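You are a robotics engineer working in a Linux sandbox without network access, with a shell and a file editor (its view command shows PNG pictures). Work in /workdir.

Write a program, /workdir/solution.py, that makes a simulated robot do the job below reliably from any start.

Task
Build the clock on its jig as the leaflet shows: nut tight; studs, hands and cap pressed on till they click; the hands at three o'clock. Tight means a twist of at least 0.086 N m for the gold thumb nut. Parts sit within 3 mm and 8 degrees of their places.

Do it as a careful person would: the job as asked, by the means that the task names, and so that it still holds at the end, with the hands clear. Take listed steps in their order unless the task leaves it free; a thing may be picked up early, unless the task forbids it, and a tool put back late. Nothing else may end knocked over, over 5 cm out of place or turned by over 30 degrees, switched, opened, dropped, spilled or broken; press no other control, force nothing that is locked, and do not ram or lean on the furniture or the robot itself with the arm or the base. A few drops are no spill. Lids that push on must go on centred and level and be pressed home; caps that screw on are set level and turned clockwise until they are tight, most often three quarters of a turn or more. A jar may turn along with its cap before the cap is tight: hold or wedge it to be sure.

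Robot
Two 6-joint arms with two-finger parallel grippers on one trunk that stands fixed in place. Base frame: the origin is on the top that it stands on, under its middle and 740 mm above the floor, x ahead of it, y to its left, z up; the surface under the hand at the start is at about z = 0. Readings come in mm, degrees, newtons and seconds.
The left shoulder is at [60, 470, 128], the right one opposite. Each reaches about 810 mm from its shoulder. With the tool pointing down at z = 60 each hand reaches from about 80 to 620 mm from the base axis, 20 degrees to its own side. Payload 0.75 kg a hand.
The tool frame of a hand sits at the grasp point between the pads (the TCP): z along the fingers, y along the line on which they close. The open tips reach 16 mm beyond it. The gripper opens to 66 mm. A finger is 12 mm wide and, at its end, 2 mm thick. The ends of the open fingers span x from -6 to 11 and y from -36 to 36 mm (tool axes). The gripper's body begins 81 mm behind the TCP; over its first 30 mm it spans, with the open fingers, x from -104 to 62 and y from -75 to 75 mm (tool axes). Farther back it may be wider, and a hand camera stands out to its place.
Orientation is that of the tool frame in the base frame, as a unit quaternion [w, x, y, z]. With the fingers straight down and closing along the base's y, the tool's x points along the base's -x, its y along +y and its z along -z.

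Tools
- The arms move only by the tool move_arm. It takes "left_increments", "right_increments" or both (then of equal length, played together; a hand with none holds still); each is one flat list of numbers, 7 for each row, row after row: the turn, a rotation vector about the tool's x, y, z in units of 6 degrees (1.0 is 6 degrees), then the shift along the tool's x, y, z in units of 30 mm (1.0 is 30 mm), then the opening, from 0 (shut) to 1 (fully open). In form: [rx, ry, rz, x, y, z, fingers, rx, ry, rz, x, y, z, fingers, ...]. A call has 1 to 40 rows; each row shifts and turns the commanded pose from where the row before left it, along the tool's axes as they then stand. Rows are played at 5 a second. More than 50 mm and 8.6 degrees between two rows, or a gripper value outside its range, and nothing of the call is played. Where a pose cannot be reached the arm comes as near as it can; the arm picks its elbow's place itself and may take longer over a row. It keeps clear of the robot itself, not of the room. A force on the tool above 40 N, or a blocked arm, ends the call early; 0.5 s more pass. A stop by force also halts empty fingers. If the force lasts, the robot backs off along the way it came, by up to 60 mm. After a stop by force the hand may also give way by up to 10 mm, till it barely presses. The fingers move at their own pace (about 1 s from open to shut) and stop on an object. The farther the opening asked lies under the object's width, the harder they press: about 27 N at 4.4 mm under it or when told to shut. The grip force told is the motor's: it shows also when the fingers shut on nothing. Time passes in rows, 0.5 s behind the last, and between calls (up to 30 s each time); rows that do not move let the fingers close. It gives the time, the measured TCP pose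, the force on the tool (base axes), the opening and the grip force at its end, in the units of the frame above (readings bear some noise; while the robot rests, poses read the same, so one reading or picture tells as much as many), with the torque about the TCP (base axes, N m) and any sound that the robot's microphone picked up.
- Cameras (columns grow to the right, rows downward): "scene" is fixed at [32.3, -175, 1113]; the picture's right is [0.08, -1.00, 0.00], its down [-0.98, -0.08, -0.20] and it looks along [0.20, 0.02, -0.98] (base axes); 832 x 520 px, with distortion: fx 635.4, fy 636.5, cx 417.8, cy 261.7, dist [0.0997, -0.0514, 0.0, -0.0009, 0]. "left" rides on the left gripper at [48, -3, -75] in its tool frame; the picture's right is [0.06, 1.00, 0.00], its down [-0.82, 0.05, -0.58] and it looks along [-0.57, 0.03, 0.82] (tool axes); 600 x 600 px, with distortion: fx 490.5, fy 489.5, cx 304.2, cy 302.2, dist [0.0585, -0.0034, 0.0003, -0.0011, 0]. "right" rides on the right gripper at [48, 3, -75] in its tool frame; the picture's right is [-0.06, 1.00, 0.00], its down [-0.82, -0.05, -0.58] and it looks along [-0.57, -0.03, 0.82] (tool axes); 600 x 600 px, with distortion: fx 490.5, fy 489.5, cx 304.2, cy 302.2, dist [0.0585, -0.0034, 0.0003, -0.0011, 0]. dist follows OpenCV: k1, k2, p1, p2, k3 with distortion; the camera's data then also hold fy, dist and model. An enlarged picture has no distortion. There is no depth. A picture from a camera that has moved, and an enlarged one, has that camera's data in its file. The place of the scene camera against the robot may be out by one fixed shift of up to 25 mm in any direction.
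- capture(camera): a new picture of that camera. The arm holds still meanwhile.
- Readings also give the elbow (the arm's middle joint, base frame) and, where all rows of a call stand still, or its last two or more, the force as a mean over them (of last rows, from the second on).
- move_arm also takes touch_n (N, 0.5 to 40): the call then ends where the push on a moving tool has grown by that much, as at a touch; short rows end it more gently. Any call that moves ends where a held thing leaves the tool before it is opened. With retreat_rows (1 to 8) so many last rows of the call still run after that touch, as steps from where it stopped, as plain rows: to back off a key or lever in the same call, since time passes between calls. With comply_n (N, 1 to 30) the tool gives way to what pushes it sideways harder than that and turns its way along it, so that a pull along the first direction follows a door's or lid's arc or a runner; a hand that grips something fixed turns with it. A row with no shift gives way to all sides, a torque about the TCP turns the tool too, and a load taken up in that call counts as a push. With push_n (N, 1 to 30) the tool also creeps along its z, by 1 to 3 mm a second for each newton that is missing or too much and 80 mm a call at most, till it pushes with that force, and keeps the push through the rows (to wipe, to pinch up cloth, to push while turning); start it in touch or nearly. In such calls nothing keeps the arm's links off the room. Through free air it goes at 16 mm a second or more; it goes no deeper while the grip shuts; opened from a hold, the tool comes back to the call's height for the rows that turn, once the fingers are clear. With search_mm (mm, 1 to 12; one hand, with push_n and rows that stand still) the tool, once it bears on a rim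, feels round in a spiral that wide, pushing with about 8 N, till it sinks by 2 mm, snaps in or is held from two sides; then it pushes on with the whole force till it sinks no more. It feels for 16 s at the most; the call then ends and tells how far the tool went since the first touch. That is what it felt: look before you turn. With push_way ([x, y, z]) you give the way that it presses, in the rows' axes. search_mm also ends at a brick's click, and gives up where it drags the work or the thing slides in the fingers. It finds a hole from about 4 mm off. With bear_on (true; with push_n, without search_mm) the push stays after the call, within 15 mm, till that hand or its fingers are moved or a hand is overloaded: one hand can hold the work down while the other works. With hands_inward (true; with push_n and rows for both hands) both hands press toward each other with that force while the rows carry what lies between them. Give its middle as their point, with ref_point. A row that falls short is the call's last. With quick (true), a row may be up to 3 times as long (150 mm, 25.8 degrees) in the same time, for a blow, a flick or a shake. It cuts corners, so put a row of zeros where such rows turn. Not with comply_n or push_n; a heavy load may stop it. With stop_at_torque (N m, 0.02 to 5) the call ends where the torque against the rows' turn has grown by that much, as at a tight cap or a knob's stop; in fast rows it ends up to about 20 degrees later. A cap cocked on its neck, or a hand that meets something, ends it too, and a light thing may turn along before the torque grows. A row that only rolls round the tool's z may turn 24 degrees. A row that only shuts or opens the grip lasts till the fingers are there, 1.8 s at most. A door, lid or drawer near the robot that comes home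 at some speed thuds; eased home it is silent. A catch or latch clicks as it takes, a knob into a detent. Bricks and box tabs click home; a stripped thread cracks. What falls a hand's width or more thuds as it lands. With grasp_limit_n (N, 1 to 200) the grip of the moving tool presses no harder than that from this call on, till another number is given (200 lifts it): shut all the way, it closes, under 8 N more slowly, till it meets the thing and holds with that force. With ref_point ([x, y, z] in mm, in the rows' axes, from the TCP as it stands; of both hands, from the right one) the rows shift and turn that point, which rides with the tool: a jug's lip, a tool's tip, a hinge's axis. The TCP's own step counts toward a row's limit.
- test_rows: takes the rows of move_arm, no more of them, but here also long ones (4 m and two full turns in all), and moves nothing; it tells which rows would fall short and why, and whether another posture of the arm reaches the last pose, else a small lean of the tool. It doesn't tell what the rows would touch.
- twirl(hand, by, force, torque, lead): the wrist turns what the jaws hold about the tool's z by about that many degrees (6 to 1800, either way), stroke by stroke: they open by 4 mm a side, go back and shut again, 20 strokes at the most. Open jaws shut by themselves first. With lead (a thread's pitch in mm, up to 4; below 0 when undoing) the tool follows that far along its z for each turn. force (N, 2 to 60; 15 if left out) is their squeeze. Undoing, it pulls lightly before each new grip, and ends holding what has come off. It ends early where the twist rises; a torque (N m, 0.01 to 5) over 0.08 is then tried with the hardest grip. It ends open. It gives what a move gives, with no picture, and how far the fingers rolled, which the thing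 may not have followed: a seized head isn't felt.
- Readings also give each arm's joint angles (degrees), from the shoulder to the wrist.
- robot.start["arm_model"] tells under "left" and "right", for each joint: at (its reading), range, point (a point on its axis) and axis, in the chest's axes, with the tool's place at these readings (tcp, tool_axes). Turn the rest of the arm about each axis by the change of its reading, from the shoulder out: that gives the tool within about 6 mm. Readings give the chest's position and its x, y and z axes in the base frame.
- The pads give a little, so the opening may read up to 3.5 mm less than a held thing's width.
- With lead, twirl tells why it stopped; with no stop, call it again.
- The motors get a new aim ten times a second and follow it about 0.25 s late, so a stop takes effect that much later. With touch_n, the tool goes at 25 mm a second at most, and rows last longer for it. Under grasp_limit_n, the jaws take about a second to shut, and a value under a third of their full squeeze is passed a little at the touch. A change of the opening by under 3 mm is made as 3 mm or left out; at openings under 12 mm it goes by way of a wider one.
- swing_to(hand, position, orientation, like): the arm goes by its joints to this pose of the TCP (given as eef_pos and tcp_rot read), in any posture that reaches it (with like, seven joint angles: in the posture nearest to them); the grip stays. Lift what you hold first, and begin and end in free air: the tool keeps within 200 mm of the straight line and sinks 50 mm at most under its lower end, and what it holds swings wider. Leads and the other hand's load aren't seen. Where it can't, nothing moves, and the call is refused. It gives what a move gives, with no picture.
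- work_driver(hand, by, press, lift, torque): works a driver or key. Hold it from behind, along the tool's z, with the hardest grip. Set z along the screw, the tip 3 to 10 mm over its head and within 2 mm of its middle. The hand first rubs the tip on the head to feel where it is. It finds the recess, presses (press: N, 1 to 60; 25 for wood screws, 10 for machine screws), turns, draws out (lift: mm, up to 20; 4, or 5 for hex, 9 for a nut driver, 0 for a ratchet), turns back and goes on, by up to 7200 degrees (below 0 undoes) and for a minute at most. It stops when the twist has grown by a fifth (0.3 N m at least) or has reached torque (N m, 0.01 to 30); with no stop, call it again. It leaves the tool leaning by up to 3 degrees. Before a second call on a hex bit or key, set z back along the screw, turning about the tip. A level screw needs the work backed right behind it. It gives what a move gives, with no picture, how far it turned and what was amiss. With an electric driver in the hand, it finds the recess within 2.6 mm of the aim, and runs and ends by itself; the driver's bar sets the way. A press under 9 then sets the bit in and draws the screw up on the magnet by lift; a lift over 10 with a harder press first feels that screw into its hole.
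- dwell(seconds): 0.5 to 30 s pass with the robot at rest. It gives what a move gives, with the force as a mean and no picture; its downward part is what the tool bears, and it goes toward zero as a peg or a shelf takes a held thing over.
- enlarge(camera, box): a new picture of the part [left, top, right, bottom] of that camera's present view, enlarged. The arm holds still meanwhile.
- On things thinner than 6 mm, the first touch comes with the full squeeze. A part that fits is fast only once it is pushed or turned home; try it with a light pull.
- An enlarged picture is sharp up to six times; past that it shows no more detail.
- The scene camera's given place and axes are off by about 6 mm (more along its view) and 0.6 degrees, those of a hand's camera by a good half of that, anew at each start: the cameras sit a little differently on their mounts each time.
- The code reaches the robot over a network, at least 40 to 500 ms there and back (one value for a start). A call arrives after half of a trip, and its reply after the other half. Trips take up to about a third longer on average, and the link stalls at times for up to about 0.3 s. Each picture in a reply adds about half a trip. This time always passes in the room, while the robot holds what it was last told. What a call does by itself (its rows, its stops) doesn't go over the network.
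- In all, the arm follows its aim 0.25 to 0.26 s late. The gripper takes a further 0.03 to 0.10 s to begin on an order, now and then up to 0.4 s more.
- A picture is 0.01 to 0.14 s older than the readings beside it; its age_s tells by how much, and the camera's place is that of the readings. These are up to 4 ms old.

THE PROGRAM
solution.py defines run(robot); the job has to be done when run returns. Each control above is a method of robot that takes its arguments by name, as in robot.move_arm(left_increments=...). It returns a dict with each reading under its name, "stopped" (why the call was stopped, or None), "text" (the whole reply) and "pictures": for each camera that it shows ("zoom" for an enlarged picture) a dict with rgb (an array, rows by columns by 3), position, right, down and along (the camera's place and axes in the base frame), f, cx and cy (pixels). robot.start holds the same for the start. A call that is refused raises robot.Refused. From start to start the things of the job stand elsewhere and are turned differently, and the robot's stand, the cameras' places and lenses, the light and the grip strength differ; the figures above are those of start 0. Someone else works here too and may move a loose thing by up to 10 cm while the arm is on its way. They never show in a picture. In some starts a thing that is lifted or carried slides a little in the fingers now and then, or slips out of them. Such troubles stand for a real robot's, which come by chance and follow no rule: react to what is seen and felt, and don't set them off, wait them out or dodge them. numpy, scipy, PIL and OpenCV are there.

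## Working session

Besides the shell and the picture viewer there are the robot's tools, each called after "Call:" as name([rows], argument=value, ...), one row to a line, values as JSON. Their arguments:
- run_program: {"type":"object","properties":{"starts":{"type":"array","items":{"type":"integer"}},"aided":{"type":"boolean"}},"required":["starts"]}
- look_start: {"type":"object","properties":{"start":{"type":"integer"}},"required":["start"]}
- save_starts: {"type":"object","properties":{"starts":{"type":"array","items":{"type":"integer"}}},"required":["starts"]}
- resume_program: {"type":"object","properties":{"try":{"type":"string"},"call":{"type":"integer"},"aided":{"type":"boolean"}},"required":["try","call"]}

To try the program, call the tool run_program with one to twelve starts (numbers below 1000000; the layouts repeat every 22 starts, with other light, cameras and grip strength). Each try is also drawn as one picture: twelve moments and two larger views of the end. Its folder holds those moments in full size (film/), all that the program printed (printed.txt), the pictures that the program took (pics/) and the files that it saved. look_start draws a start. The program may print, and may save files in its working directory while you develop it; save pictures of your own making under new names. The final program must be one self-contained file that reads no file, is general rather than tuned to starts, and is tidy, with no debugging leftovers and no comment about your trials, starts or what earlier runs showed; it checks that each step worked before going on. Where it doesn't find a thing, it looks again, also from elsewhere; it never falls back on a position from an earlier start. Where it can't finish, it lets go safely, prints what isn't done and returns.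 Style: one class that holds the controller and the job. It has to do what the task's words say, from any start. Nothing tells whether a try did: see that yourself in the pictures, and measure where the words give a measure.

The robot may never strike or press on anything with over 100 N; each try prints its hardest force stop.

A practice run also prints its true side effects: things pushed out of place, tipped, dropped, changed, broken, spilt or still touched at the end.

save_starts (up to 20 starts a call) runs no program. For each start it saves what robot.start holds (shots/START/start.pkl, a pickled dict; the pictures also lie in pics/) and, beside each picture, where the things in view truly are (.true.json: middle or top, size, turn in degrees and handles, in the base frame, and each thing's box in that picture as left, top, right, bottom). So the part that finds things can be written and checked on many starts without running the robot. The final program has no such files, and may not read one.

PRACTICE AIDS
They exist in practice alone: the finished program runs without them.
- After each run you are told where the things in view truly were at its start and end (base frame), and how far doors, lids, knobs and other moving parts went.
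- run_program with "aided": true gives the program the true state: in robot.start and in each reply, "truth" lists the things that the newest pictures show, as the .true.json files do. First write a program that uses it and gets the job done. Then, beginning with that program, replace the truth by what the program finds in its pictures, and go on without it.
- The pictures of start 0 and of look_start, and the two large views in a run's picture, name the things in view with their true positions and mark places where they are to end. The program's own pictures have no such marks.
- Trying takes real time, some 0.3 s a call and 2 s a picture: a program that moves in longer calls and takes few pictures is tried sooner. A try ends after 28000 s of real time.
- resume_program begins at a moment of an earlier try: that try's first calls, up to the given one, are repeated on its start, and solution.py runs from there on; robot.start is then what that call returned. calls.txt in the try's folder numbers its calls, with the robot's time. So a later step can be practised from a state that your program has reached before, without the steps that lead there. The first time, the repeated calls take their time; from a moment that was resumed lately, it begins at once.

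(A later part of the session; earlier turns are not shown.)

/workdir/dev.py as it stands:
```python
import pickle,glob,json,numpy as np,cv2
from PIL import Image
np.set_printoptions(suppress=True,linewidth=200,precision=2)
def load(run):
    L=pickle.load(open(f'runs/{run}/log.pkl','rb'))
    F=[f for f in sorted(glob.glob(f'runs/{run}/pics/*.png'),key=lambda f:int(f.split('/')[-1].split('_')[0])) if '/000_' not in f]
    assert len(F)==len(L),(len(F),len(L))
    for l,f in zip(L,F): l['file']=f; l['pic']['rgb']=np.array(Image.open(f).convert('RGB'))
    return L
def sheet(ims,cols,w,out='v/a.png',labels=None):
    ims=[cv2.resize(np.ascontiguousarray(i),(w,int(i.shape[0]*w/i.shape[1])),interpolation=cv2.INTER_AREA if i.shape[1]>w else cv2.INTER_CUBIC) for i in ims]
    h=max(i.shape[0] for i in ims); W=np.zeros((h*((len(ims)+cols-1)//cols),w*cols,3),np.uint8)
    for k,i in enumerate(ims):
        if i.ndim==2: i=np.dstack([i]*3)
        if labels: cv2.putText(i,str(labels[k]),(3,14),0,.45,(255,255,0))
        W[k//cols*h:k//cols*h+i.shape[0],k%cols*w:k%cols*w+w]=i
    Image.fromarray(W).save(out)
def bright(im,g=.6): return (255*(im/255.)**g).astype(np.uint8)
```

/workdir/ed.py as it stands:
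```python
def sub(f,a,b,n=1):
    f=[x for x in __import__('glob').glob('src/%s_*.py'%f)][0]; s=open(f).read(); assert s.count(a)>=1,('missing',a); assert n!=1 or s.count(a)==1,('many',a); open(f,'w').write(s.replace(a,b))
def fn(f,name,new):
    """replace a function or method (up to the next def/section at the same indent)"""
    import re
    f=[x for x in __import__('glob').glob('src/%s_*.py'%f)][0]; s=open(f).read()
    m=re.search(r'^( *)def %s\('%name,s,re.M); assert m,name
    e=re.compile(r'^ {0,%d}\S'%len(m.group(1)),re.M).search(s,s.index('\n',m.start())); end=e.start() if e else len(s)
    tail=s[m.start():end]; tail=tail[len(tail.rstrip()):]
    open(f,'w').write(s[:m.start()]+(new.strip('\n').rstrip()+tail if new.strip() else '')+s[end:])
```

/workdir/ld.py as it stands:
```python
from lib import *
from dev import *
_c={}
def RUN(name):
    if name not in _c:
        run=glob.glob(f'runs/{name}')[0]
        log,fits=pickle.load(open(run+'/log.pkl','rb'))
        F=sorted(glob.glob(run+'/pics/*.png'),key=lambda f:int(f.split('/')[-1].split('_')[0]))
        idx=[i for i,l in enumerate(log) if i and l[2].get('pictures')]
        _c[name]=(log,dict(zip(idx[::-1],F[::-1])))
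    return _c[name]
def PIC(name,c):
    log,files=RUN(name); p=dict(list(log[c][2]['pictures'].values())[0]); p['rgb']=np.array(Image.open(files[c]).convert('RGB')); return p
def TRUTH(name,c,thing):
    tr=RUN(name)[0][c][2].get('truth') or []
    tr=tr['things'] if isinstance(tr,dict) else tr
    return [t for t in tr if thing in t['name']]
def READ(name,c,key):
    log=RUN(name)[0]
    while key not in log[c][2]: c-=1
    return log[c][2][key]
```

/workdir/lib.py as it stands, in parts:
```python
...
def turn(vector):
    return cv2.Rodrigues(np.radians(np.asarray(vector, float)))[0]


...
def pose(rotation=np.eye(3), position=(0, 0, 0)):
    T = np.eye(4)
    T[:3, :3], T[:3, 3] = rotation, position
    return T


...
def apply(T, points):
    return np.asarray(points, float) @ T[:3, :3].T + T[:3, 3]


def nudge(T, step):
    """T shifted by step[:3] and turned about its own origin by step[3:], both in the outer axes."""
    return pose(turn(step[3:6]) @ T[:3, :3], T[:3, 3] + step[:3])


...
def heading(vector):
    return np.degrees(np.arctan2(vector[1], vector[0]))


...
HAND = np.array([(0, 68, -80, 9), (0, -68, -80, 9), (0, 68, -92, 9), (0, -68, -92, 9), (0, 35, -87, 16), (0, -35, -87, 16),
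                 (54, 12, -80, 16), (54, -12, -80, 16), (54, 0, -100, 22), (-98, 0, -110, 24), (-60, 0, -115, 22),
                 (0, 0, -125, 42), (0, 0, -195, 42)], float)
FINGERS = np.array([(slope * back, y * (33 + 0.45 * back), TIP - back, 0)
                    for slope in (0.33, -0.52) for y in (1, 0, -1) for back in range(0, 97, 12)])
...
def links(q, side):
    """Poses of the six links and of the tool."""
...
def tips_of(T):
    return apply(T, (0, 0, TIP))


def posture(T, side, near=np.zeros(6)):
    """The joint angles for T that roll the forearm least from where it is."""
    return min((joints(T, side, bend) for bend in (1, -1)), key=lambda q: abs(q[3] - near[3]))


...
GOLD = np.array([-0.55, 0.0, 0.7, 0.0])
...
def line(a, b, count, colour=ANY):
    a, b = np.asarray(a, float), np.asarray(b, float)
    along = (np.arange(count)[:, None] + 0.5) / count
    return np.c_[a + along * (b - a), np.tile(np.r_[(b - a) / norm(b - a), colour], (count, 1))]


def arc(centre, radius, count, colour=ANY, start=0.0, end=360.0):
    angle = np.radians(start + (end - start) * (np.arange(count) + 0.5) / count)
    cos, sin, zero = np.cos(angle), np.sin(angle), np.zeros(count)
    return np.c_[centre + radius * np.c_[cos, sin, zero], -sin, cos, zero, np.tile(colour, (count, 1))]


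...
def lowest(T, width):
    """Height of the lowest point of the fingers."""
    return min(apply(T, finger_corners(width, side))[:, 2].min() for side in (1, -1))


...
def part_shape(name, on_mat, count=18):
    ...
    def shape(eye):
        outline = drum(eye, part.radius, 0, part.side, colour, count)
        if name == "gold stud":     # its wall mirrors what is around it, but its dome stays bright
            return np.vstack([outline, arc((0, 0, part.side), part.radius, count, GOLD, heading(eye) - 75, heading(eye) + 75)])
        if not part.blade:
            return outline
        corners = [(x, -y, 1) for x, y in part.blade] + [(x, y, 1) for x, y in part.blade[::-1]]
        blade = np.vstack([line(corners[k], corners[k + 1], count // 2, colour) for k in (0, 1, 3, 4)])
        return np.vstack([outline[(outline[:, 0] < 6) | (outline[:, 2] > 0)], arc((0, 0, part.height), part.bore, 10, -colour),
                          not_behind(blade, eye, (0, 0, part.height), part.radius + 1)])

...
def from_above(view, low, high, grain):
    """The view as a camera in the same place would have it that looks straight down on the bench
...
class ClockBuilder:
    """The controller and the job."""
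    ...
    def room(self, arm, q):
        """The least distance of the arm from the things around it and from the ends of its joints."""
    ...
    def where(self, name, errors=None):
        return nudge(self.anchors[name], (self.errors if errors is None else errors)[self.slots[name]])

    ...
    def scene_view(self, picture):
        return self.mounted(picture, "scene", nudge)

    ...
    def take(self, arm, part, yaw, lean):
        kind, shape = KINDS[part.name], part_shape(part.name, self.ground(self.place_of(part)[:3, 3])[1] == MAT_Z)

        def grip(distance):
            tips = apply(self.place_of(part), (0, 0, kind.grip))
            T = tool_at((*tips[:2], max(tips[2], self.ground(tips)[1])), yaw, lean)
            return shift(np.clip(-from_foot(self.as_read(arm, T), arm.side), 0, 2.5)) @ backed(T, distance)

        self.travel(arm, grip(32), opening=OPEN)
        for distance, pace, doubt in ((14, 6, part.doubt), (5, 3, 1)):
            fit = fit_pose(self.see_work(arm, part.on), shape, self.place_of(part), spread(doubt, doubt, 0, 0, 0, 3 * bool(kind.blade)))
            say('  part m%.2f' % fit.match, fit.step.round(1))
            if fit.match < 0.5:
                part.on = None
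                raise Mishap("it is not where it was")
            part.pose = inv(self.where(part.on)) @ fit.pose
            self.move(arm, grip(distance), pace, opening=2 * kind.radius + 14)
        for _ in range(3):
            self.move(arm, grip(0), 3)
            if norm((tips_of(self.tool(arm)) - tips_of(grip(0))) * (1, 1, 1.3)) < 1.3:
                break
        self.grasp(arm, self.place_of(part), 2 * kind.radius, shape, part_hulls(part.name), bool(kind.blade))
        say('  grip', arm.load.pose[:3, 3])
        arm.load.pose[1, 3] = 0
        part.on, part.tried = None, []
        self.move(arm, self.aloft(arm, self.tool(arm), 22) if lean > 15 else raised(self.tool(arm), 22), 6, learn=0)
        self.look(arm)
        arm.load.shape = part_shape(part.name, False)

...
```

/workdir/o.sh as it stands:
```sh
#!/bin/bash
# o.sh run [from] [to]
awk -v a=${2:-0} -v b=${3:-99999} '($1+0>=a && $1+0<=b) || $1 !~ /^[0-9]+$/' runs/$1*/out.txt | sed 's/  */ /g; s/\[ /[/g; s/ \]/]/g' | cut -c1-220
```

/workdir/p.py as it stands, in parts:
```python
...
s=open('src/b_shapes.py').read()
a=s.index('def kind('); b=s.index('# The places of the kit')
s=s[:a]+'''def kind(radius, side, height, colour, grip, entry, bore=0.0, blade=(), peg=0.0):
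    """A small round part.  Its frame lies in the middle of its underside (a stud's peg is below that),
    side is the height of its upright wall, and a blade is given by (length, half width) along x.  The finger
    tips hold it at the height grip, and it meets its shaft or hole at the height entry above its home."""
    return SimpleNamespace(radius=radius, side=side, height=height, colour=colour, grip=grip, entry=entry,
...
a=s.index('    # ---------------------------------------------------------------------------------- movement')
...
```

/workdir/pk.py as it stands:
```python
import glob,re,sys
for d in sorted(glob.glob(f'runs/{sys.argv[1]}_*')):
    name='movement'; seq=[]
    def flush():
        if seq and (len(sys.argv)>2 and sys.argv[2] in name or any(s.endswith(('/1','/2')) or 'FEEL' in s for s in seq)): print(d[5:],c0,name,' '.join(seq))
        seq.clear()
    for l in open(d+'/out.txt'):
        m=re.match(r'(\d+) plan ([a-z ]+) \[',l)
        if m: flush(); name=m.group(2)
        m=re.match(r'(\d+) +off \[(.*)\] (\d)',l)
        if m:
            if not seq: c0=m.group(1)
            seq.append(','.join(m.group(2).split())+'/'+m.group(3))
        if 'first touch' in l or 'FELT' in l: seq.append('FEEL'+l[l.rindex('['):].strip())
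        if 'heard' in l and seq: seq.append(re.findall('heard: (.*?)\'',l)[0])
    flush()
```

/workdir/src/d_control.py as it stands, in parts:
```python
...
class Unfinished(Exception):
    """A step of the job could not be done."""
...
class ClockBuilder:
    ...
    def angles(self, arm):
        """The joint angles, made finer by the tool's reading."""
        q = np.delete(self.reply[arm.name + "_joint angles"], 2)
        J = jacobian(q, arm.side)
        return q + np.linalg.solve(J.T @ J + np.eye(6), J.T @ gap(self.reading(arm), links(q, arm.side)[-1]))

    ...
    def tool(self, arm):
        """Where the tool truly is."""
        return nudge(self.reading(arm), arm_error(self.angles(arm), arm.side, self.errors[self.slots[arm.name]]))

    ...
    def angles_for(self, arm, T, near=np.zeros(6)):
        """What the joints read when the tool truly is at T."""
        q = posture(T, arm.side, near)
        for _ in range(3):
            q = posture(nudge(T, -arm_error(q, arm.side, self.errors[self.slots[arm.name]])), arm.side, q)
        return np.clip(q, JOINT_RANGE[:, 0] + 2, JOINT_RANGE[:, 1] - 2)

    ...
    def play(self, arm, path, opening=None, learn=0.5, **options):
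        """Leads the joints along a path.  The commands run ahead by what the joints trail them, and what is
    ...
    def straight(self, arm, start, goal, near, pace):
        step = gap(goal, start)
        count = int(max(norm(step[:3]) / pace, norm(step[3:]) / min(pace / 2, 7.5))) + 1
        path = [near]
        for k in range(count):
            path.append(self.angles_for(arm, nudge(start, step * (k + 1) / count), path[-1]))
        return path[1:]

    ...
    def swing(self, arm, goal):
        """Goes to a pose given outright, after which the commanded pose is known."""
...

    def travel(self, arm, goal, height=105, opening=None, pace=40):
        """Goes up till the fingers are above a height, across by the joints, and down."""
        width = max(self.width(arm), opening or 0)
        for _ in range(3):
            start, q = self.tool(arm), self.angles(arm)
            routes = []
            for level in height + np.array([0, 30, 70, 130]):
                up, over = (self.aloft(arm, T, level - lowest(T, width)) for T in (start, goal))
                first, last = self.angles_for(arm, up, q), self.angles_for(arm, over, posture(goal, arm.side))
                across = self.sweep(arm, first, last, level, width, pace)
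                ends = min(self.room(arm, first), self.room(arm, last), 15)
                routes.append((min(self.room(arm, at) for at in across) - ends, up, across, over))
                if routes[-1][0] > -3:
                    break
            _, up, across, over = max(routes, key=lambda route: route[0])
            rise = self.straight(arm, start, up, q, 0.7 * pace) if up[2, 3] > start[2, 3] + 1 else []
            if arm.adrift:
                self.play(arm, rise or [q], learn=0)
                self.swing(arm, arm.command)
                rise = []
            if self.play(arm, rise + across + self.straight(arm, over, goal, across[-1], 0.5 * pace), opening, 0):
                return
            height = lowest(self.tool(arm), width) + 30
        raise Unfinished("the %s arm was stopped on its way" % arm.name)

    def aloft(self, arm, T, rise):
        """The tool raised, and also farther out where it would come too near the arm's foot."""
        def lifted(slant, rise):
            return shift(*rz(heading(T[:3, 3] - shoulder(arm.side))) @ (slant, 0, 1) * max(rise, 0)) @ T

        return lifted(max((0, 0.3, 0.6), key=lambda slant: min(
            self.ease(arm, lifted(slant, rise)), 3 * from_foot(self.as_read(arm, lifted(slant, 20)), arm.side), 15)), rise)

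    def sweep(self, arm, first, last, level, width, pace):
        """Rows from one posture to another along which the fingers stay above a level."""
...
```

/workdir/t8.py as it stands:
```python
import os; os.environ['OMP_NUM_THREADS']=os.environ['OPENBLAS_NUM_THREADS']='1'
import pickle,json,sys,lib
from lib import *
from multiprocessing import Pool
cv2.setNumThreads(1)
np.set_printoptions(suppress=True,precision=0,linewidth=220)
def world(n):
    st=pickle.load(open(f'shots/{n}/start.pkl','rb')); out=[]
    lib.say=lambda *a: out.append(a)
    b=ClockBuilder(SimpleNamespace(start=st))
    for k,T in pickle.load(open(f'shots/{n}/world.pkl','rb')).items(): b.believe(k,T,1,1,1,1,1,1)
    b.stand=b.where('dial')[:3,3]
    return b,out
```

View /workdir/runs/039_start47/pics/000_scene.png

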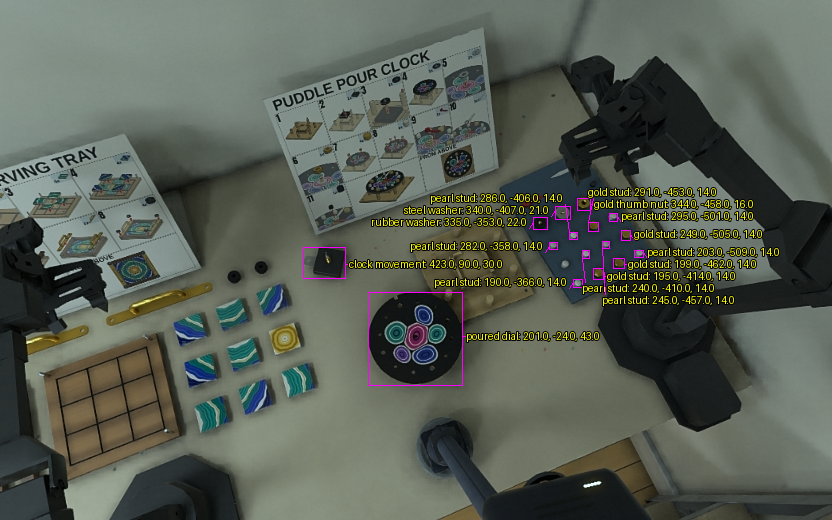

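View /workdir/runs/038_start47/film.png

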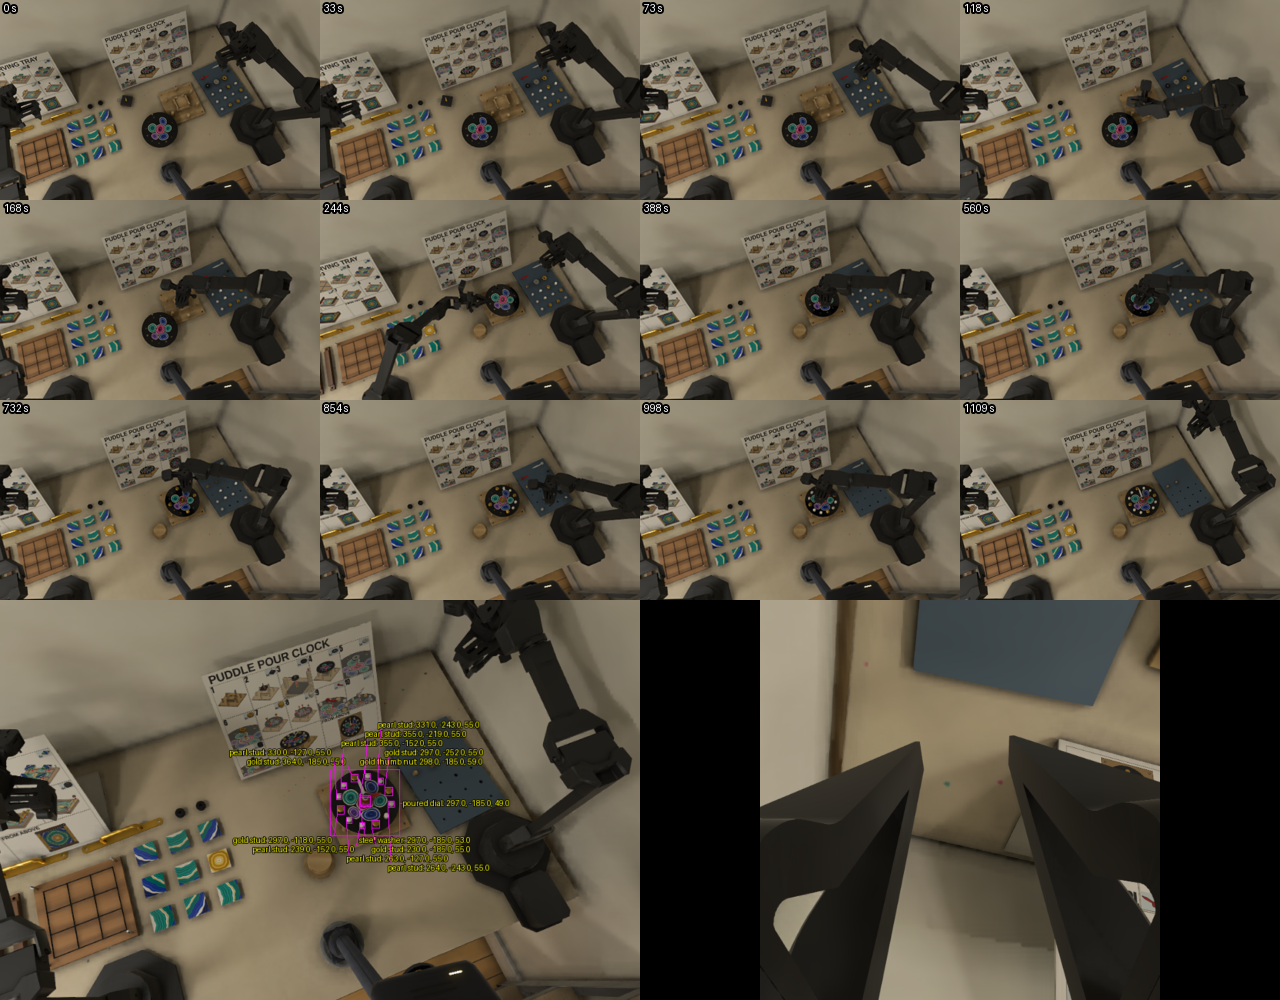

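```bash
cd /workdir && ./o.sh 038_start47 30 130 | grep -E " l n|!!|plan" ; python3 - <<'EOF'
from PIL import Image
ims=[Image.open(f'runs/038_start47/film/{n}.png').convert('RGB') for n in ('01_33s','02_73s','03_118s','05_244s')]
print(ims[0].size)
W=Image.new('RGB',(1200,400))
for i,im in enumerate(ims):
    w,h=im.size
    W.paste(im.crop((0,int(h*.2),int(w*.27),int(h*.2+w*.36))).resize((300,400)),(300*i,0))
W.save('v/a.png')
EOF
```

```text
31 73s travel/park l n19 tips [420.7 471.1 276.7] err [0.8 1. -3.2] 0.4 F [7 1 1] w 65.9
40 plan right 30 -35 21.5
66 plan rubber washer [25. 0. 20. 52.]
95 plan left (75, -90) 17.49794582756362
97 185s travel/take_dial l n25 tips [220.6 76.1 112.7] err [0. 1.2 0.4] 0.3 F [1 -1 3] w 65.9
99 188s take_dial/lay_dial l n5 tips [218.9 70.7 79.4] err [-0.6 0.9 -0.2] 0.6 F [-2 1 4] w 65.9
101 190s take_dial/lay_dial l n3 tips [218.3 62.8 64.2] err [0. -0.1 0.7] 0.4 F [-4 6 4] w 65.9
102 192s take_dial/lay_dial l n5 tips [213.6 34.7 64.1] err [0.1 -0.6 0.6] 0.4 F [-4 5 3] w 65.9
103 193s take_dial/lay_dial l n4 tips [213.9 35. 67.2] err [0.4 -0.4 -0.3] 0.1 F [4 -5 -1] w 5.8
105 197s take_dial/lay_dial l n7 tips [213.7 36.1 120.6] err [-0.2 1. -1.5] 0.4 F [1 1 -8] w 5.8
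107 202s bring/take_dial l n3 tips [212.7 38.9 120.6] err [-1.4 0.2 -0.9] 0.5 F [1 -2 3] w 5.8
108 204s bring/thread_dial l n10 tips [315.6 -122.2 114.3] err [-2. 1.9 -1.3] 0.3 F [-6 10 2] w 5.8
110 210s bring/sinks_to l n4 tips [315.8 -123.3 103.4] err [-1.6 0. -1.1] 0.3 F [-6 7 3] w 5.8
112 214s bring/sinks_to l n2 tips [317.3 -123.8 97.6] err [-0.5 0.2 -1.] 0.3 F [-7 9 3] w 5.8
114 220s bring/sinks_to l n3 tips [317.8 -124.2 88.9] err [0.2 -0.3 -0.4] 0.3 F [-7 8 4] w 5.8
116 225s bring/sinks_to l n3 tips [317.3 -123.9 81.2] err [-0.6 0.1 -0.1] 0.5 F [-4 4 3] w 5.8
118 230s bring/sinks_to l n2 tips [316.7 -123.1 73.6] err [-1. 1. -1.9] 0.6 F [-5 7 3] w 5.8
120 235s bring/sinks_to l n1 tips [318.1 -124. 71.1] err [0.2 0.1 -0.8] 0.1 F [-7 9 3] w 5.8
122 240s bring/sinks_to l n1 tips [317.2 -122.3 66.5] err [-0.2 2. -2.7] 0.5 F [9 -11 -9] w 5.8
124 244s release/lay_dial l n1 tips [317.1 -122.2 67.5] err [-0.1 0.1 1.] 0.2 F [-1 1 0] w 5.8
129 252s lay_dial/attempt l n7 tips [329.1 -77.3 68.1] err [0.7 1.3 0.3] 0.2 F [9 -10 -8] w 65.9
130 259s travel/park l n31 tips [422. 469.4 278.1] err [2. -0.6 -1.9] 0.1 F [6 -1 1] w 65.9
(640, 400)
```

View /workdir/v/a.png

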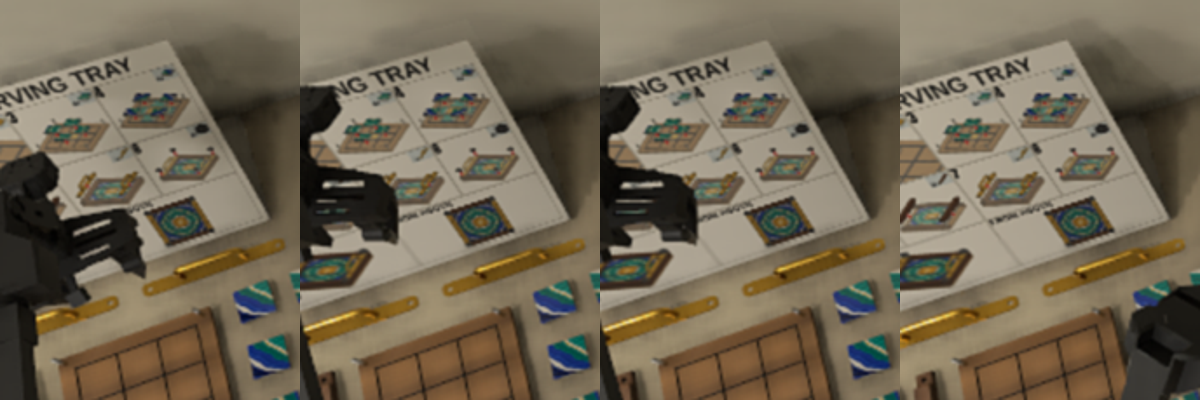

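```bash
cd /workdir && cat > t18.py <<'EOF'
from ld import *
import lib
lib.say=lambda *a:None
np.set_printoptions(suppress=True,precision=0,linewidth=200)
log,_=RUN('038_start47')
d=pickle.load(open('runs/038_start47/state_4.pkl','rb'))
b=ClockBuilder.__new__(ClockBuilder); b.__dict__.update(d); b.reply=log[130][2]
v=b.scene_view({**d['scene_pic'],'rgb':np.zeros((520,832,3),np.uint8)})
def ray(px):
    K=np.array([[v.focal[0],0,v.centre[0]],[0,v.focal[1],v.centre[1]],[0,0,1]])
    p=cv2.undistortPoints(np.array([[px]],float),K,v.lens)[0,0]
    return v.camera[:3,:3]@np.r_[p,1]
e=v.camera[:3,3]
for n,px,top in (('tray br',(203,283),(124,134)),('clock bl',(315,235),(265,100)),('clock br',(497,170),(483,28))):
    r=ray(px); p=e+r*(0-e[2])/r[2]; r=ray(top); t=e+r*(p[1]-e[1])/r[1]; print(n,p,t, e+r*(260-e[2])/r[2])
print(b.where('jig')[:3,3])
rows=np.reshape(log[130][1]['left_increments'],(-1,7))
T=log[129][2]['dev']['command']
for i,r in enumerate(rows):
    T=T@pose(turn(r[:3]*6),r[3:6]*30)
    q=posture(T,-1)
    if i%2==0: print(i,tips_of(T),apply(T,HAND[9,:3]),'room %.0f'%b.room(b.left,q))
EOF
python3 t18.py
```

```text
tray br [474. 328.   0.] [671. 328. 245.] [659. 323. 260.]
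clock bl [493.  88.   0.] [822.  88.  39.] [643.  85. 260.]
clock br [ 495. -330.    0.] [ 642. -330.  269.] [ 649. -334.  260.]
[ 302. -185.    0.]
0 [325. -78. 112.] [453.  15. 133.] room 47
2 [326. -79. 163.] [454.  14. 185.] room 68
4 [358. -76. 197.] [472.  31. 226.] room 72
6 [419. -62. 216.] [503.  66. 261.] room 73
8 [479. -35. 235.] [527. 105. 295.] room 68
10 [537.   5. 253.] [545. 147. 327.] room 71
12 [588.  59. 269.] [558. 189. 357.] room 76
14 [628. 124. 281.] [567. 230. 383.] room 52
16 [652. 199. 286.] [575. 271. 406.] room 40
18 [657. 276. 286.] [583. 311. 423.] room 55
20 [640. 347. 281.] [588. 350. 432.] room 69
22 [604. 404. 274.] [587. 385. 432.] room 70
24 [554. 441. 271.] [576. 411. 426.] room 69
26 [500. 460. 274.] [554. 425. 421.] room 58
28 [446. 467. 285.] [522. 429. 420.] room 47
30 [421. 468. 287.] [507. 427. 415.] room 42
```

```bash
cd /workdir && cat > near.py <<'EOF'
# near.py RUN : least clearances of the commanded paths from leaflets / walls (fingers included)
from ld import *
import sys
np.set_printoptions(suppress=True,precision=0,linewidth=200)
for d in sorted(glob.glob(f'runs/{sys.argv[1]}_*')):
    log,_=RUN(d[5:]); s=pickle.load(open(d+'/state_1.pkl','rb')); jig=nudge(s['anchors']['jig'],s['errors'][s['slots']['jig']])[:3,3]
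    out=[]
    for c,(n,k,r) in enumerate(log):
        if n!='move_arm' or 'dev' not in r: continue
        side=r['dev']['side']; rows=np.reshape(k[('right' if side>0 else 'left')+'_increments'],(-1,7))
        if len(rows)<6: continue
        T=r['dev']['command']; m=1e9
        for row in rows[::-1]:
            B=np.vstack([HAND,FINGERS]); x,y,z=(apply(T,B[:,:3])-(jig[0],jig[1],0)).T
            leaf=np.max([(170-x)*0.85+z*0.53,np.minimum(abs(y-63)-212,510-y),z-270],0)
            m=min(m,(np.min([leaf,y+402,380-x],0)-B[:,3]).min())
            T=T@inv(pose(turn(row[:3]*6),row[3:6]*30))
        out.append((round(m),c,'r' if side>0 else 'l'))
    print(d[5:],jig,sorted(out)[:5])
EOF
python3 near.py 038; python3 near.py 030
```

```text
038_start44 [ 295. -186.    0.] [(13, 610, 'r'), (13, 621, 'r'), (34, 343, 'r'), (34, 731, 'r'), (35, 354, 'r')]
038_start45 [ 354. -184.    0.] [(17, 576, 'r'), (18, 585, 'r'), (18, 680, 'r'), (19, 321, 'r'), (20, 332, 'r')]
038_start46 [ 347. -186.    0.] [(13, 339, 'r'), (13, 593, 'r'), (14, 350, 'r'), (14, 584, 'r'), (18, 459, 'r')]
038_start47 [ 300. -185.    0.] [(3, 332, 'r'), (4, 323, 'r'), (6, 447, 'r'), (9, 130, 'l'), (9, 438, 'r')]
038_start48 [ 348. -188.    0.] [(5, 638, 'r'), (8, 629, 'r'), (9, 450, 'r'), (10, 460, 'r'), (16, 686, 'r')]
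038_start51 [ 347. -186.    0.] [(22, 320, 'r'), (22, 329, 'r'), (32, 670, 'r'), (32, 679, 'r'), (34, 439, 'r')]
038_start52 [ 309. -184.    0.] [(29, 659, 'r'), (30, 579, 'r'), (31, 329, 'r'), (31, 570, 'r'), (31, 668, 'r')]
038_start53 [ 346. -191.    0.] [(16, 663, 'r'), (17, 450, 'r'), (19, 459, 'r'), (19, 666, 'r'), (28, 639, 'r')]
038_start54 [ 295. -182.   -0.] [(32, 710, 'r'), (33, 40, 'r'), (33, 128, 'r'), (34, 63, 'r'), (36, 685, 'r')]
038_start55 [ 353. -184.    0.] [(34, 338, 'r'), (34, 355, 'r'), (36, 40, 'r'), (36, 128, 'r'), (37, 64, 'r')]
038_start57 [ 349. -185.    0.] [(20, 656, 'r'), (21, 667, 'r'), (27, 445, 'r'), (28, 454, 'r'), (29, 322, 'r')]
038_start64 [ 296. -186.    0.] [(-59, 129, 'l'), (2, 434, 'r'), (4, 444, 'r'), (8, 565, 'r'), (12, 556, 'r')]
030_start12 [ 297. -186.    0.] [(-12, 338, 'r'), (-10, 329, 'r'), (-5, 665, 'r'), (-5, 674, 'r'), (2, 447, 'r')]
030_start14 [ 296. -185.    0.] [(29, 651, 'r'), (29, 661, 'r'), (40, 444, 'r'), (42, 453, 'r'), (42, 617, 'r')]
030_start15 [ 306. -185.    0.] [(19, 642, 'r'), (19, 651, 'r'), (27, 409, 'r'), (27, 418, 'r'), (33, 524, 'r')]
030_start16 [ 352. -186.    0.] [(0, 496, 'r'), (1, 487, 'r'), (12, 372, 'r'), (13, 361, 'r'), (17, 612, 'r')]
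030_start17 [ 300. -185.   -0.] [(32, 556, 'r'), (33, 565, 'r'), (35, 327, 'r'), (35, 336, 'r'), (38, 442, 'r')]
030_start18 [ 299. -183.    0.] [(-18, 630, 'r'), (-18, 640, 'r'), (6, 385, 'r'), (7, 395, 'r'), (11, 504, 'r')]
030_start21 [ 349. -185.    0.] [(33, 51, 'r'), (37, 323, 'r'), (37, 691, 'r'), (38, 566, 'r'), (39, 332, 'r')]
030_start25 [ 301. -184.    0.] [(3, 347, 'r'), (4, 337, 'r'), (7, 455, 'r'), (7, 465, 'r'), (8, 598, 'r')]
030_start28 [ 301. -183.    0.] [(16, 664, 'r'), (18, 673, 'r'), (23, 631, 'r'), (26, 458, 'r'), (26, 640, 'r')]
030_start41 [ 305. -189.    0.] [(17, 51, 'l'), (55, 41, 'l'), (145, 110, 'l'), (153, 53, 'l'), (164, 27, 'l')]
030_start42 [ 295. -186.    0.] [(-7, 630, 'r'), (-4, 621, 'r'), (0, 516, 'r'), (1, 507, 'r'), (12, 714, 'r')]
030_start5 [ 355. -182.    0.] [(1, 572, 'r'), (2, 582, 'r'), (4, 674, 'r'), (7, 683, 'r'), (12, 632, 'r')]
```

```bash
cd /workdir && for d in runs/038_* runs/031_start5; do echo -n "${d:5}: "; grep -E "^[0-9]+ +nut [0-9]" $d/out.txt | awk '$3>2000 && $3<2330 {printf "%s:%.2f/%.2f ", $3,$5,$7}' | cut -c1-330; echo; done
```

```text
038_start44: 2012:-0.01/-0.02 2052:-0.01/0.02 2092:0.04/0.07 2132:0.02/-0.01 2142:0.09/0.11 2152:0.03/0.04 2192:0.20/0.23 2202:0.23/0.34 

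038_start45: 2023:0.02/0.04 2063:0.05/0.05 2103:0.04/0.04 2143:0.05/0.11 2153:0.04/0.12 2163:0.03/0.14 2173:0.10/0.17 2183:0.12/0.19 2193:0.15/0.21 2203:0.16/0.26 

038_start46: 2018:0.03/0.08 2058:-0.00/-0.02 2098:0.02/0.03 2138:0.06/0.06 2148:0.03/0.02 2188:0.21/0.30 2198:0.18/0.29 

038_start47: 2020:0.03/-0.03 2060:0.03/-0.02 2100:0.05/0.01 2140:0.09/0.11 2150:0.07/0.07 2190:0.17/0.21 2200:0.23/0.31 

038_start48: 2010:0.02/-0.03 2050:0.03/0.03 2090:-0.01/-0.01 2130:0.04/-0.01 2140:0.04/0.11 2150:0.05/0.01 2190:0.20/0.19 2200:0.17/0.24 2210:0.23/0.34 

038_start51: 2018:0.01/-0.02 2058:0.01/-0.04 2098:0.00/-0.03 2138:0.02/-0.01 2148:0.06/0.04 2188:0.15/0.18 2198:0.19/0.21 2208:0.28/0.42 

038_start52: 2016:0.03/0.07 2056:0.00/0.04 2096:-0.03/0.01 2136:0.03/0.06 2146:0.03/0.05 2186:0.12/0.22 2196:0.15/0.27 2206:0.22/0.31 

038_start53: 2027:0.01/-0.01 2067:0.02/-0.00 2107:0.06/0.07 2147:0.07/0.09 2157:0.10/0.11 2167:0.15/0.13 2177:0.14/0.19 2187:0.17/0.15 2197:0.21/0.27 

038_start54: 2020:0.05/0.11 2030:0.05/0.06 2070:-0.02/-0.04 2110:0.02/-0.02 2140:0.10/0.11 2150:0.05/0.03 2190:0.14/0.19 2200:0.17/0.27 2210:0.18/0.26 

038_start55: 2021:-0.03/0.02 2061:-0.03/-0.03 2101:-0.02/-0.02 2141:0.01/0.05 2151:0.00/0.04 2191:0.12/0.19 2201:0.17/0.34 2211:0.10/0.14 2221:0.02/0.05 2261:0.09/0.06 2271:0.06/0.11 2281:0.05/0.04 2321:0.03/0.04 

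038_start57: 2020:0.06/0.05 2060:0.01/-0.03 2100:0.02/0.01 2140:0.08/0.03 2150:0.07/0.10 2160:0.10/0.16 2170:0.06/0.13 2180:0.14/0.23 2190:0.17/0.19 2200:0.23/0.31 

038_start64: 2030:-0.00/0.01 2070:0.03/0.04 2110:0.05/0.06 2140:0.06/0.06 2180:0.15/0.17 2190:0.21/0.31 

031_start5: 2017:0.04/0.10 2027:0.04/0.09 2067:0.02/0.06 2107:0.01/0.05 2147:0.03/0.10 2187:0.13/0.27 2197:0.21/0.31 
```

```bash
cd /workdir && sed -i "s|m=re.match(r'(\\\\d+) +off \\\\\[(.\*)\\\\\] (\\\\d)',l)|m=re.match(r'(\\\\d+) +off \\\\[(.*)\\\\] (\\\\d+) ?(\\\\d?)',l)|; s|+'/'+m.group(3))|+'/'+m.group(3)+' +FP'[int(m.group(4) or 0)].strip())|; s|s.endswith(('/1','/2'))|'/1' in s|" pk.py && python3 pk.py 038 | cut -c1-420
```

```text
038_start44 57 movement 0.4,0.7,8.8/0 0.4,0.7,8.7/0 0.6,0.7,7.8/0+ -0.3,0.6,5.1/1 -2.,1.3,1.5/1
038_start44 544 pearl stud -0.8,0.1,6.8/0 -0.4,0.5,6.6/0+ -0.3,0.5,6.5/0 0.4,1.2,6./0+ -0.2,0.2,3.8/1 0.5,0.5,2.3/1 0.4,0.5,1.1/1 snap
038_start45 338 gold stud 0.7,0.3,5.1/0 0.7,0.2,5./0 0.6,0.2,4.9/0+ 0.5,0.1,4.9/1 0.4,0.,4.8/1 -0.1,-0.5,2.8/1+ 0.,-0.4,1.5/1 snap
038_start45 536 pearl stud 0.7,0.9,5.3/0 0.3,0.8,4.8/0 0.2,0.6,5./0+ 1.5,0.8,6.2/1 1.5,0.8,6.2/1+ -1.4,-0.7,2.2/1F 0.,-0.1,1.6/1 snap
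038_start45 591 pearl stud -1.5,0.3,6.1/0 -1.4,0.5,6.1/0 0.1,0.6,5.1/0+ -1.1,0.7,6.9/1 -0.1,-0.1,4.8/1 -0.1,-0.4,2.4/1 -0.1,-0.4,2.1/1 snap
038_start45 695 cap 0.3,0.1,5./0 0.9,0.6,4.6/0 0.9,1.4,4.1/0+ 0.3,-0.2,3.8/1 -0.4,0.1,1.5/1 snap
038_start46 323 gold stud 1.6,1.,5.2/0 1.9,1.3,5.1/0+ 1.1,0.1,4.9/1 1.,0.1,4.8/1 1.,0.1,4.6/1+ -0.4,-0.3,1.3/1F snap
038_start46 546 pearl stud 1.4,-2.2,5.7/0 1.7,-1.7,5.7/0 2.7,-0.3,5.6/0+ 0.2,-0.1,4.7/1 0.8,0.5,1.4/1 snap
038_start48 319 gold stud 0.7,-0.8,6.2/0 0.7,-0.8,6.1/0+ -0.1,-0.5,4.6/1 -0.3,-0.4,1.7/1 snap
038_start48 644 minute hand -1.3,1.2,13.9/0 -0.1,0.1,11.2/0+ 0.2,-0.5,8.9/0 0.2,-0.4,8.8/0 0.3,-0.4,8.8/0+ -0.5,-0.1,8.7/1 -0.5,-0.,8.6/1 0.3,0.5,3./1+ 0.2,0.7,1.4/1 snap
038_start51 456 pearl stud 0.5,0.5,4.9/0 0.4,0.4,4.6/0 0.4,0.3,4.5/0+ 0.1,0.1,2.4/1 0.1,0.1,1.2/1 snap
038_start52 533 pearl stud -0.4,0.8,4.9/0 -0.3,0.6,4.7/0 -0.3,0.5,4.6/0+ -0.1,0.5,3.8/1 0.1,0.5,1.7/1 snap
038_start53 81 rubber washer 0.,0.1,40.9/0 0.1,0.3,37.1/0 0.2,0.3,32.6/0 -0.5,-0.6,27./0 1.5,1.,23.4/0 1.7,1.2,22.8/0 1.7,1.4,22.6/0+ -0.,0.7,19.1/1 -0.1,-0.9,13.3/1 -0.1,0.5,9.2/1 -0.7,-0.3,4.7/1
038_start54 461 pearl stud 0.,0.2,3.6/0 0.1,0.2,3.5/0 0.2,0.5,3.3/0+ -0.4,0.4,3.1/1 0.,0.3,1.2/1 snap
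038_start54 649 minute hand 0.8,-0.3,11.3/0 0.8,-0.2,9.3/0 0.8,-0.1,8.8/0 1.5,0.5,8.2/0+ 0.9,0.,8.4/1 1.2,0.2,8.3/1 1.3,0.3,8.2/1+ -0.1,0.,4.5/1F 0.5,0.4,4.3/1 0.5,0.4,1.4/1+ snap
038_start57 431 pearl stud 1.2,-1.5,5.4/0 1.1,-1.4,5.4/0 1.8,-0.7,5.5/0+ 0.4,0.,4.5/1 0.4,0.,1.7/1 snap
038_start57 572 pearl stud 0.9,0.4,5.6/0 0.6,0.2,4.6/0 0.7,0.3,4.5/0+ -0.2,-0.2,1.3/1 snap
038_start57 673 cap 0.1,0.9,5.7/0 0.2,0.8,3.5/0 1.1,1.4,3.2/0 1.7,2.,3.2/0+ 0.1,1.5,3.6/1 0.,2.2,3.7/1+ -1.8,-0.,3.9/1F -4.,-1.7,1.3/1P
038_start57 746 cap 3.5,-3.3,17.2/0 3.2,-3.1,17.2/0+ -1.8,2.1,18.6/1 -1.8,2.3,18.6/1+ -1.8,0.9,18.3/1F -2.,0.6,18./1P -0.3,0.,18.5/2 -0.2,-0.1,18.4/2+ -0.5,-0.5,18.2/2F -0.6,-0.8,18./2P 1.4,1.2,19.4/3 1.4,1.2,19.1/3+ -1.2,-1.5,17.9/3F -1.1,-1.5,17.8/3 -1.1,-1.5,17.7/3+ -1.1,-1.4,17.9/3F -1.3,-1.7,17.7/3P -0.9,0.4,18.9/4 -0.9,0.3,18.8/4+ -2.8,-1.7,17.9/4F -2.7,-1.6,17.9/4 -2.6,-1.6,17.8/4+ -2.9,-2.1,17.7/4F -3.2,-2.5,
038_start64 398 pearl stud 0.3,0.5,4.5/0 0.2,0.5,4.4/0 0.3,0.4,4.2/0+ -0.3,0.2,2.3/1 -0.1,0.3,1.4/1 snap
038_start64 518 pearl stud -0.5,0.7,4.7/0 -0.4,0.6,4.6/0+ 0.1,0.7,4.2/1 0.,0.7,4.1/1 0.2,0.7,0.9/1+ snap
038_start64 595 hour hand -0.4,-0.2,20.6/0 0.6,0.7,18./0 -0.2,-0.1,15.7/0 -0.2,0.3,13.4/0 -0.2,0.5,10.1/0 -0.1,0.3,7.5/0 0.3,0.6,7.1/0 0.3,0.7,7./0+ 0.3,0.5,5.8/1 0.3,0.3,4.3/1 0.5,0.3,2.1/1 snap
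```

```bash
cd /workdir && cat > e.py <<'EOF'
from ed import *
sub('b','''        if name == "gold stud":     # its wall mirrors what is around it, but its dome stays bright
            return np.vstack([outline, arc((0, 0, part.side), part.radius, count, GOLD, heading(eye) - 75, heading(eye) + 75)])''',
'''        if name == "gold stud" or name == "cap" and on_mat:     # the wall mirrors what is around it, but the dome doesn't
            return np.vstack([outline, arc((0, 0, part.side), part.radius, count, colour, heading(eye) - 75, heading(eye) + 75)])''')
sub('e','''            if fit.match < 0.5:
                part.on = None''','''            if fit.match < 0.42:
                part.on = None''')
fn('d','travel','''
    def travel(self, arm, goal, height=105, opening=None, pace=40):
        """Goes up till the fingers are above a height, across by the joints, and down."""
        width = max(self.width(arm), opening or 0)
        for _ in range(3):
            start, q = self.tool(arm), self.angles(arm)
            routes = []
            for extra, bow in ((0, 0), (30, 0), (70, 0), (30, 10), (130, 0), (70, 22)):
                up, over = (self.aloft(arm, T, height + extra - lowest(T, width)) for T in (start, goal))
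                first, last = self.angles_for(arm, up, q), self.angles_for(arm, over, posture(goal, arm.side))
                across = self.sweep(arm, first, last, bow, height + extra, width, pace)
                ends = min(self.room(arm, first), self.room(arm, last), 15)
                free = min(self.from_walls(apply(T, FINGERS[:, :3])).min() for T in (up, over))
                routes.append((min(min(self.room(arm, at) - ends, self.from_walls(apply(links(at, arm.side)[-1], FINGERS[:, :3])).min()
                                       - min(free, 30)) for at in across), up, across, over))
                if routes[-1][0] > -3:
                    break
            _, up, across, over = max(routes, key=lambda route: route[0])
            rise = self.straight(arm, start, up, q, 0.7 * pace) if up[2, 3] > start[2, 3] + 1 else []
            if arm.adrift:
                self.play(arm, rise or [q], learn=0)
                self.swing(arm, arm.command)
                rise = []
            if self.play(arm, rise + across + self.straight(arm, over, goal, across[-1], 0.5 * pace), opening, 0):
                return
            height = lowest(self.tool(arm), width) + 30
        raise Unfinished("the %s arm was stopped on its way" % arm.name)
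''')
EOF
grep -n "def room" -A3 src/d_control.py | head; python3 - <<'EOF'
import pickle,glob,numpy as np
for n in range(22):
    try: w=pickle.load(open(f'shots/{n}/world.pkl','rb'))
    except Exception as e: continue
    print(n,(w['movement'][:2,3]-w['jig'][:2,3]).round(),end='; ')
EOF
```

```text
215:    def room(self, arm, q):
216-        """The least distance of the arm from the things around it and from the ends of its joints."""
217-        at, radii = arm_balls(q + self.errors[self.slots[arm.name][:6]], arm.side)
218-        jig, dial, movement = (self.where(name)[:3, 3] for name in ("jig", "dial", "movement"))
0 [138. 293.]; 1 [ 79. 203.]; 2 [174. 283.]; 3 [119. 265.]; 4 [155. 280.]; 5 [191. 247.]; 6 [143. 275.]; 7 [ 99. 209.]; 8 [106. 187.]; 9 [105. 206.]; 10 [111. 261.]; 11 [ 80. 230.]; 12 [177. 251.]; 13 [147. 262.]; 14 [120. 227.]; 15 [170. 295.]; 16 [ 48. 233.]; 17 [121. 249.]; 18 [129. 280.]; 19 [189. 275.]; 20 [127. 265.]; 21 [136. 288.]; 
```

```bash
cd /workdir && cat > t19.py <<'EOF'
from t8 import *
tiles=[]
for n in range(22):
    b,_=world(n); v=b.scene; j=b.where('jig')[:3,3]
    a=from_above(v,(j[0]+100,j[1]-300),(j[0]+400,j[1]+660),2.4)
    im=np.clip(a.image[...,:3],0,255).astype(np.uint8).copy()[:125,:400]
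    P=lambda x,y:(int((660-y)/2.4),int((400-x)/2.4))
    for y0,y1 in ((-227,217),(480,660)): cv2.line(im,P(158,y0),P(158,y1),(255,0,0),1)
    cv2.putText(im,'%d x%.0f'%(n,j[0]),(120,15),0,0.5,(255,255,0),1); tiles.append(im)
tiles+= [0*tiles[0]]*2
cv2.imwrite('v/a.png',np.vstack([np.hstack(tiles[i:i+3]) for i in range(0,24,3)])[...,::-1])
EOF
python3 t19.py
```

```text
(no output)
```

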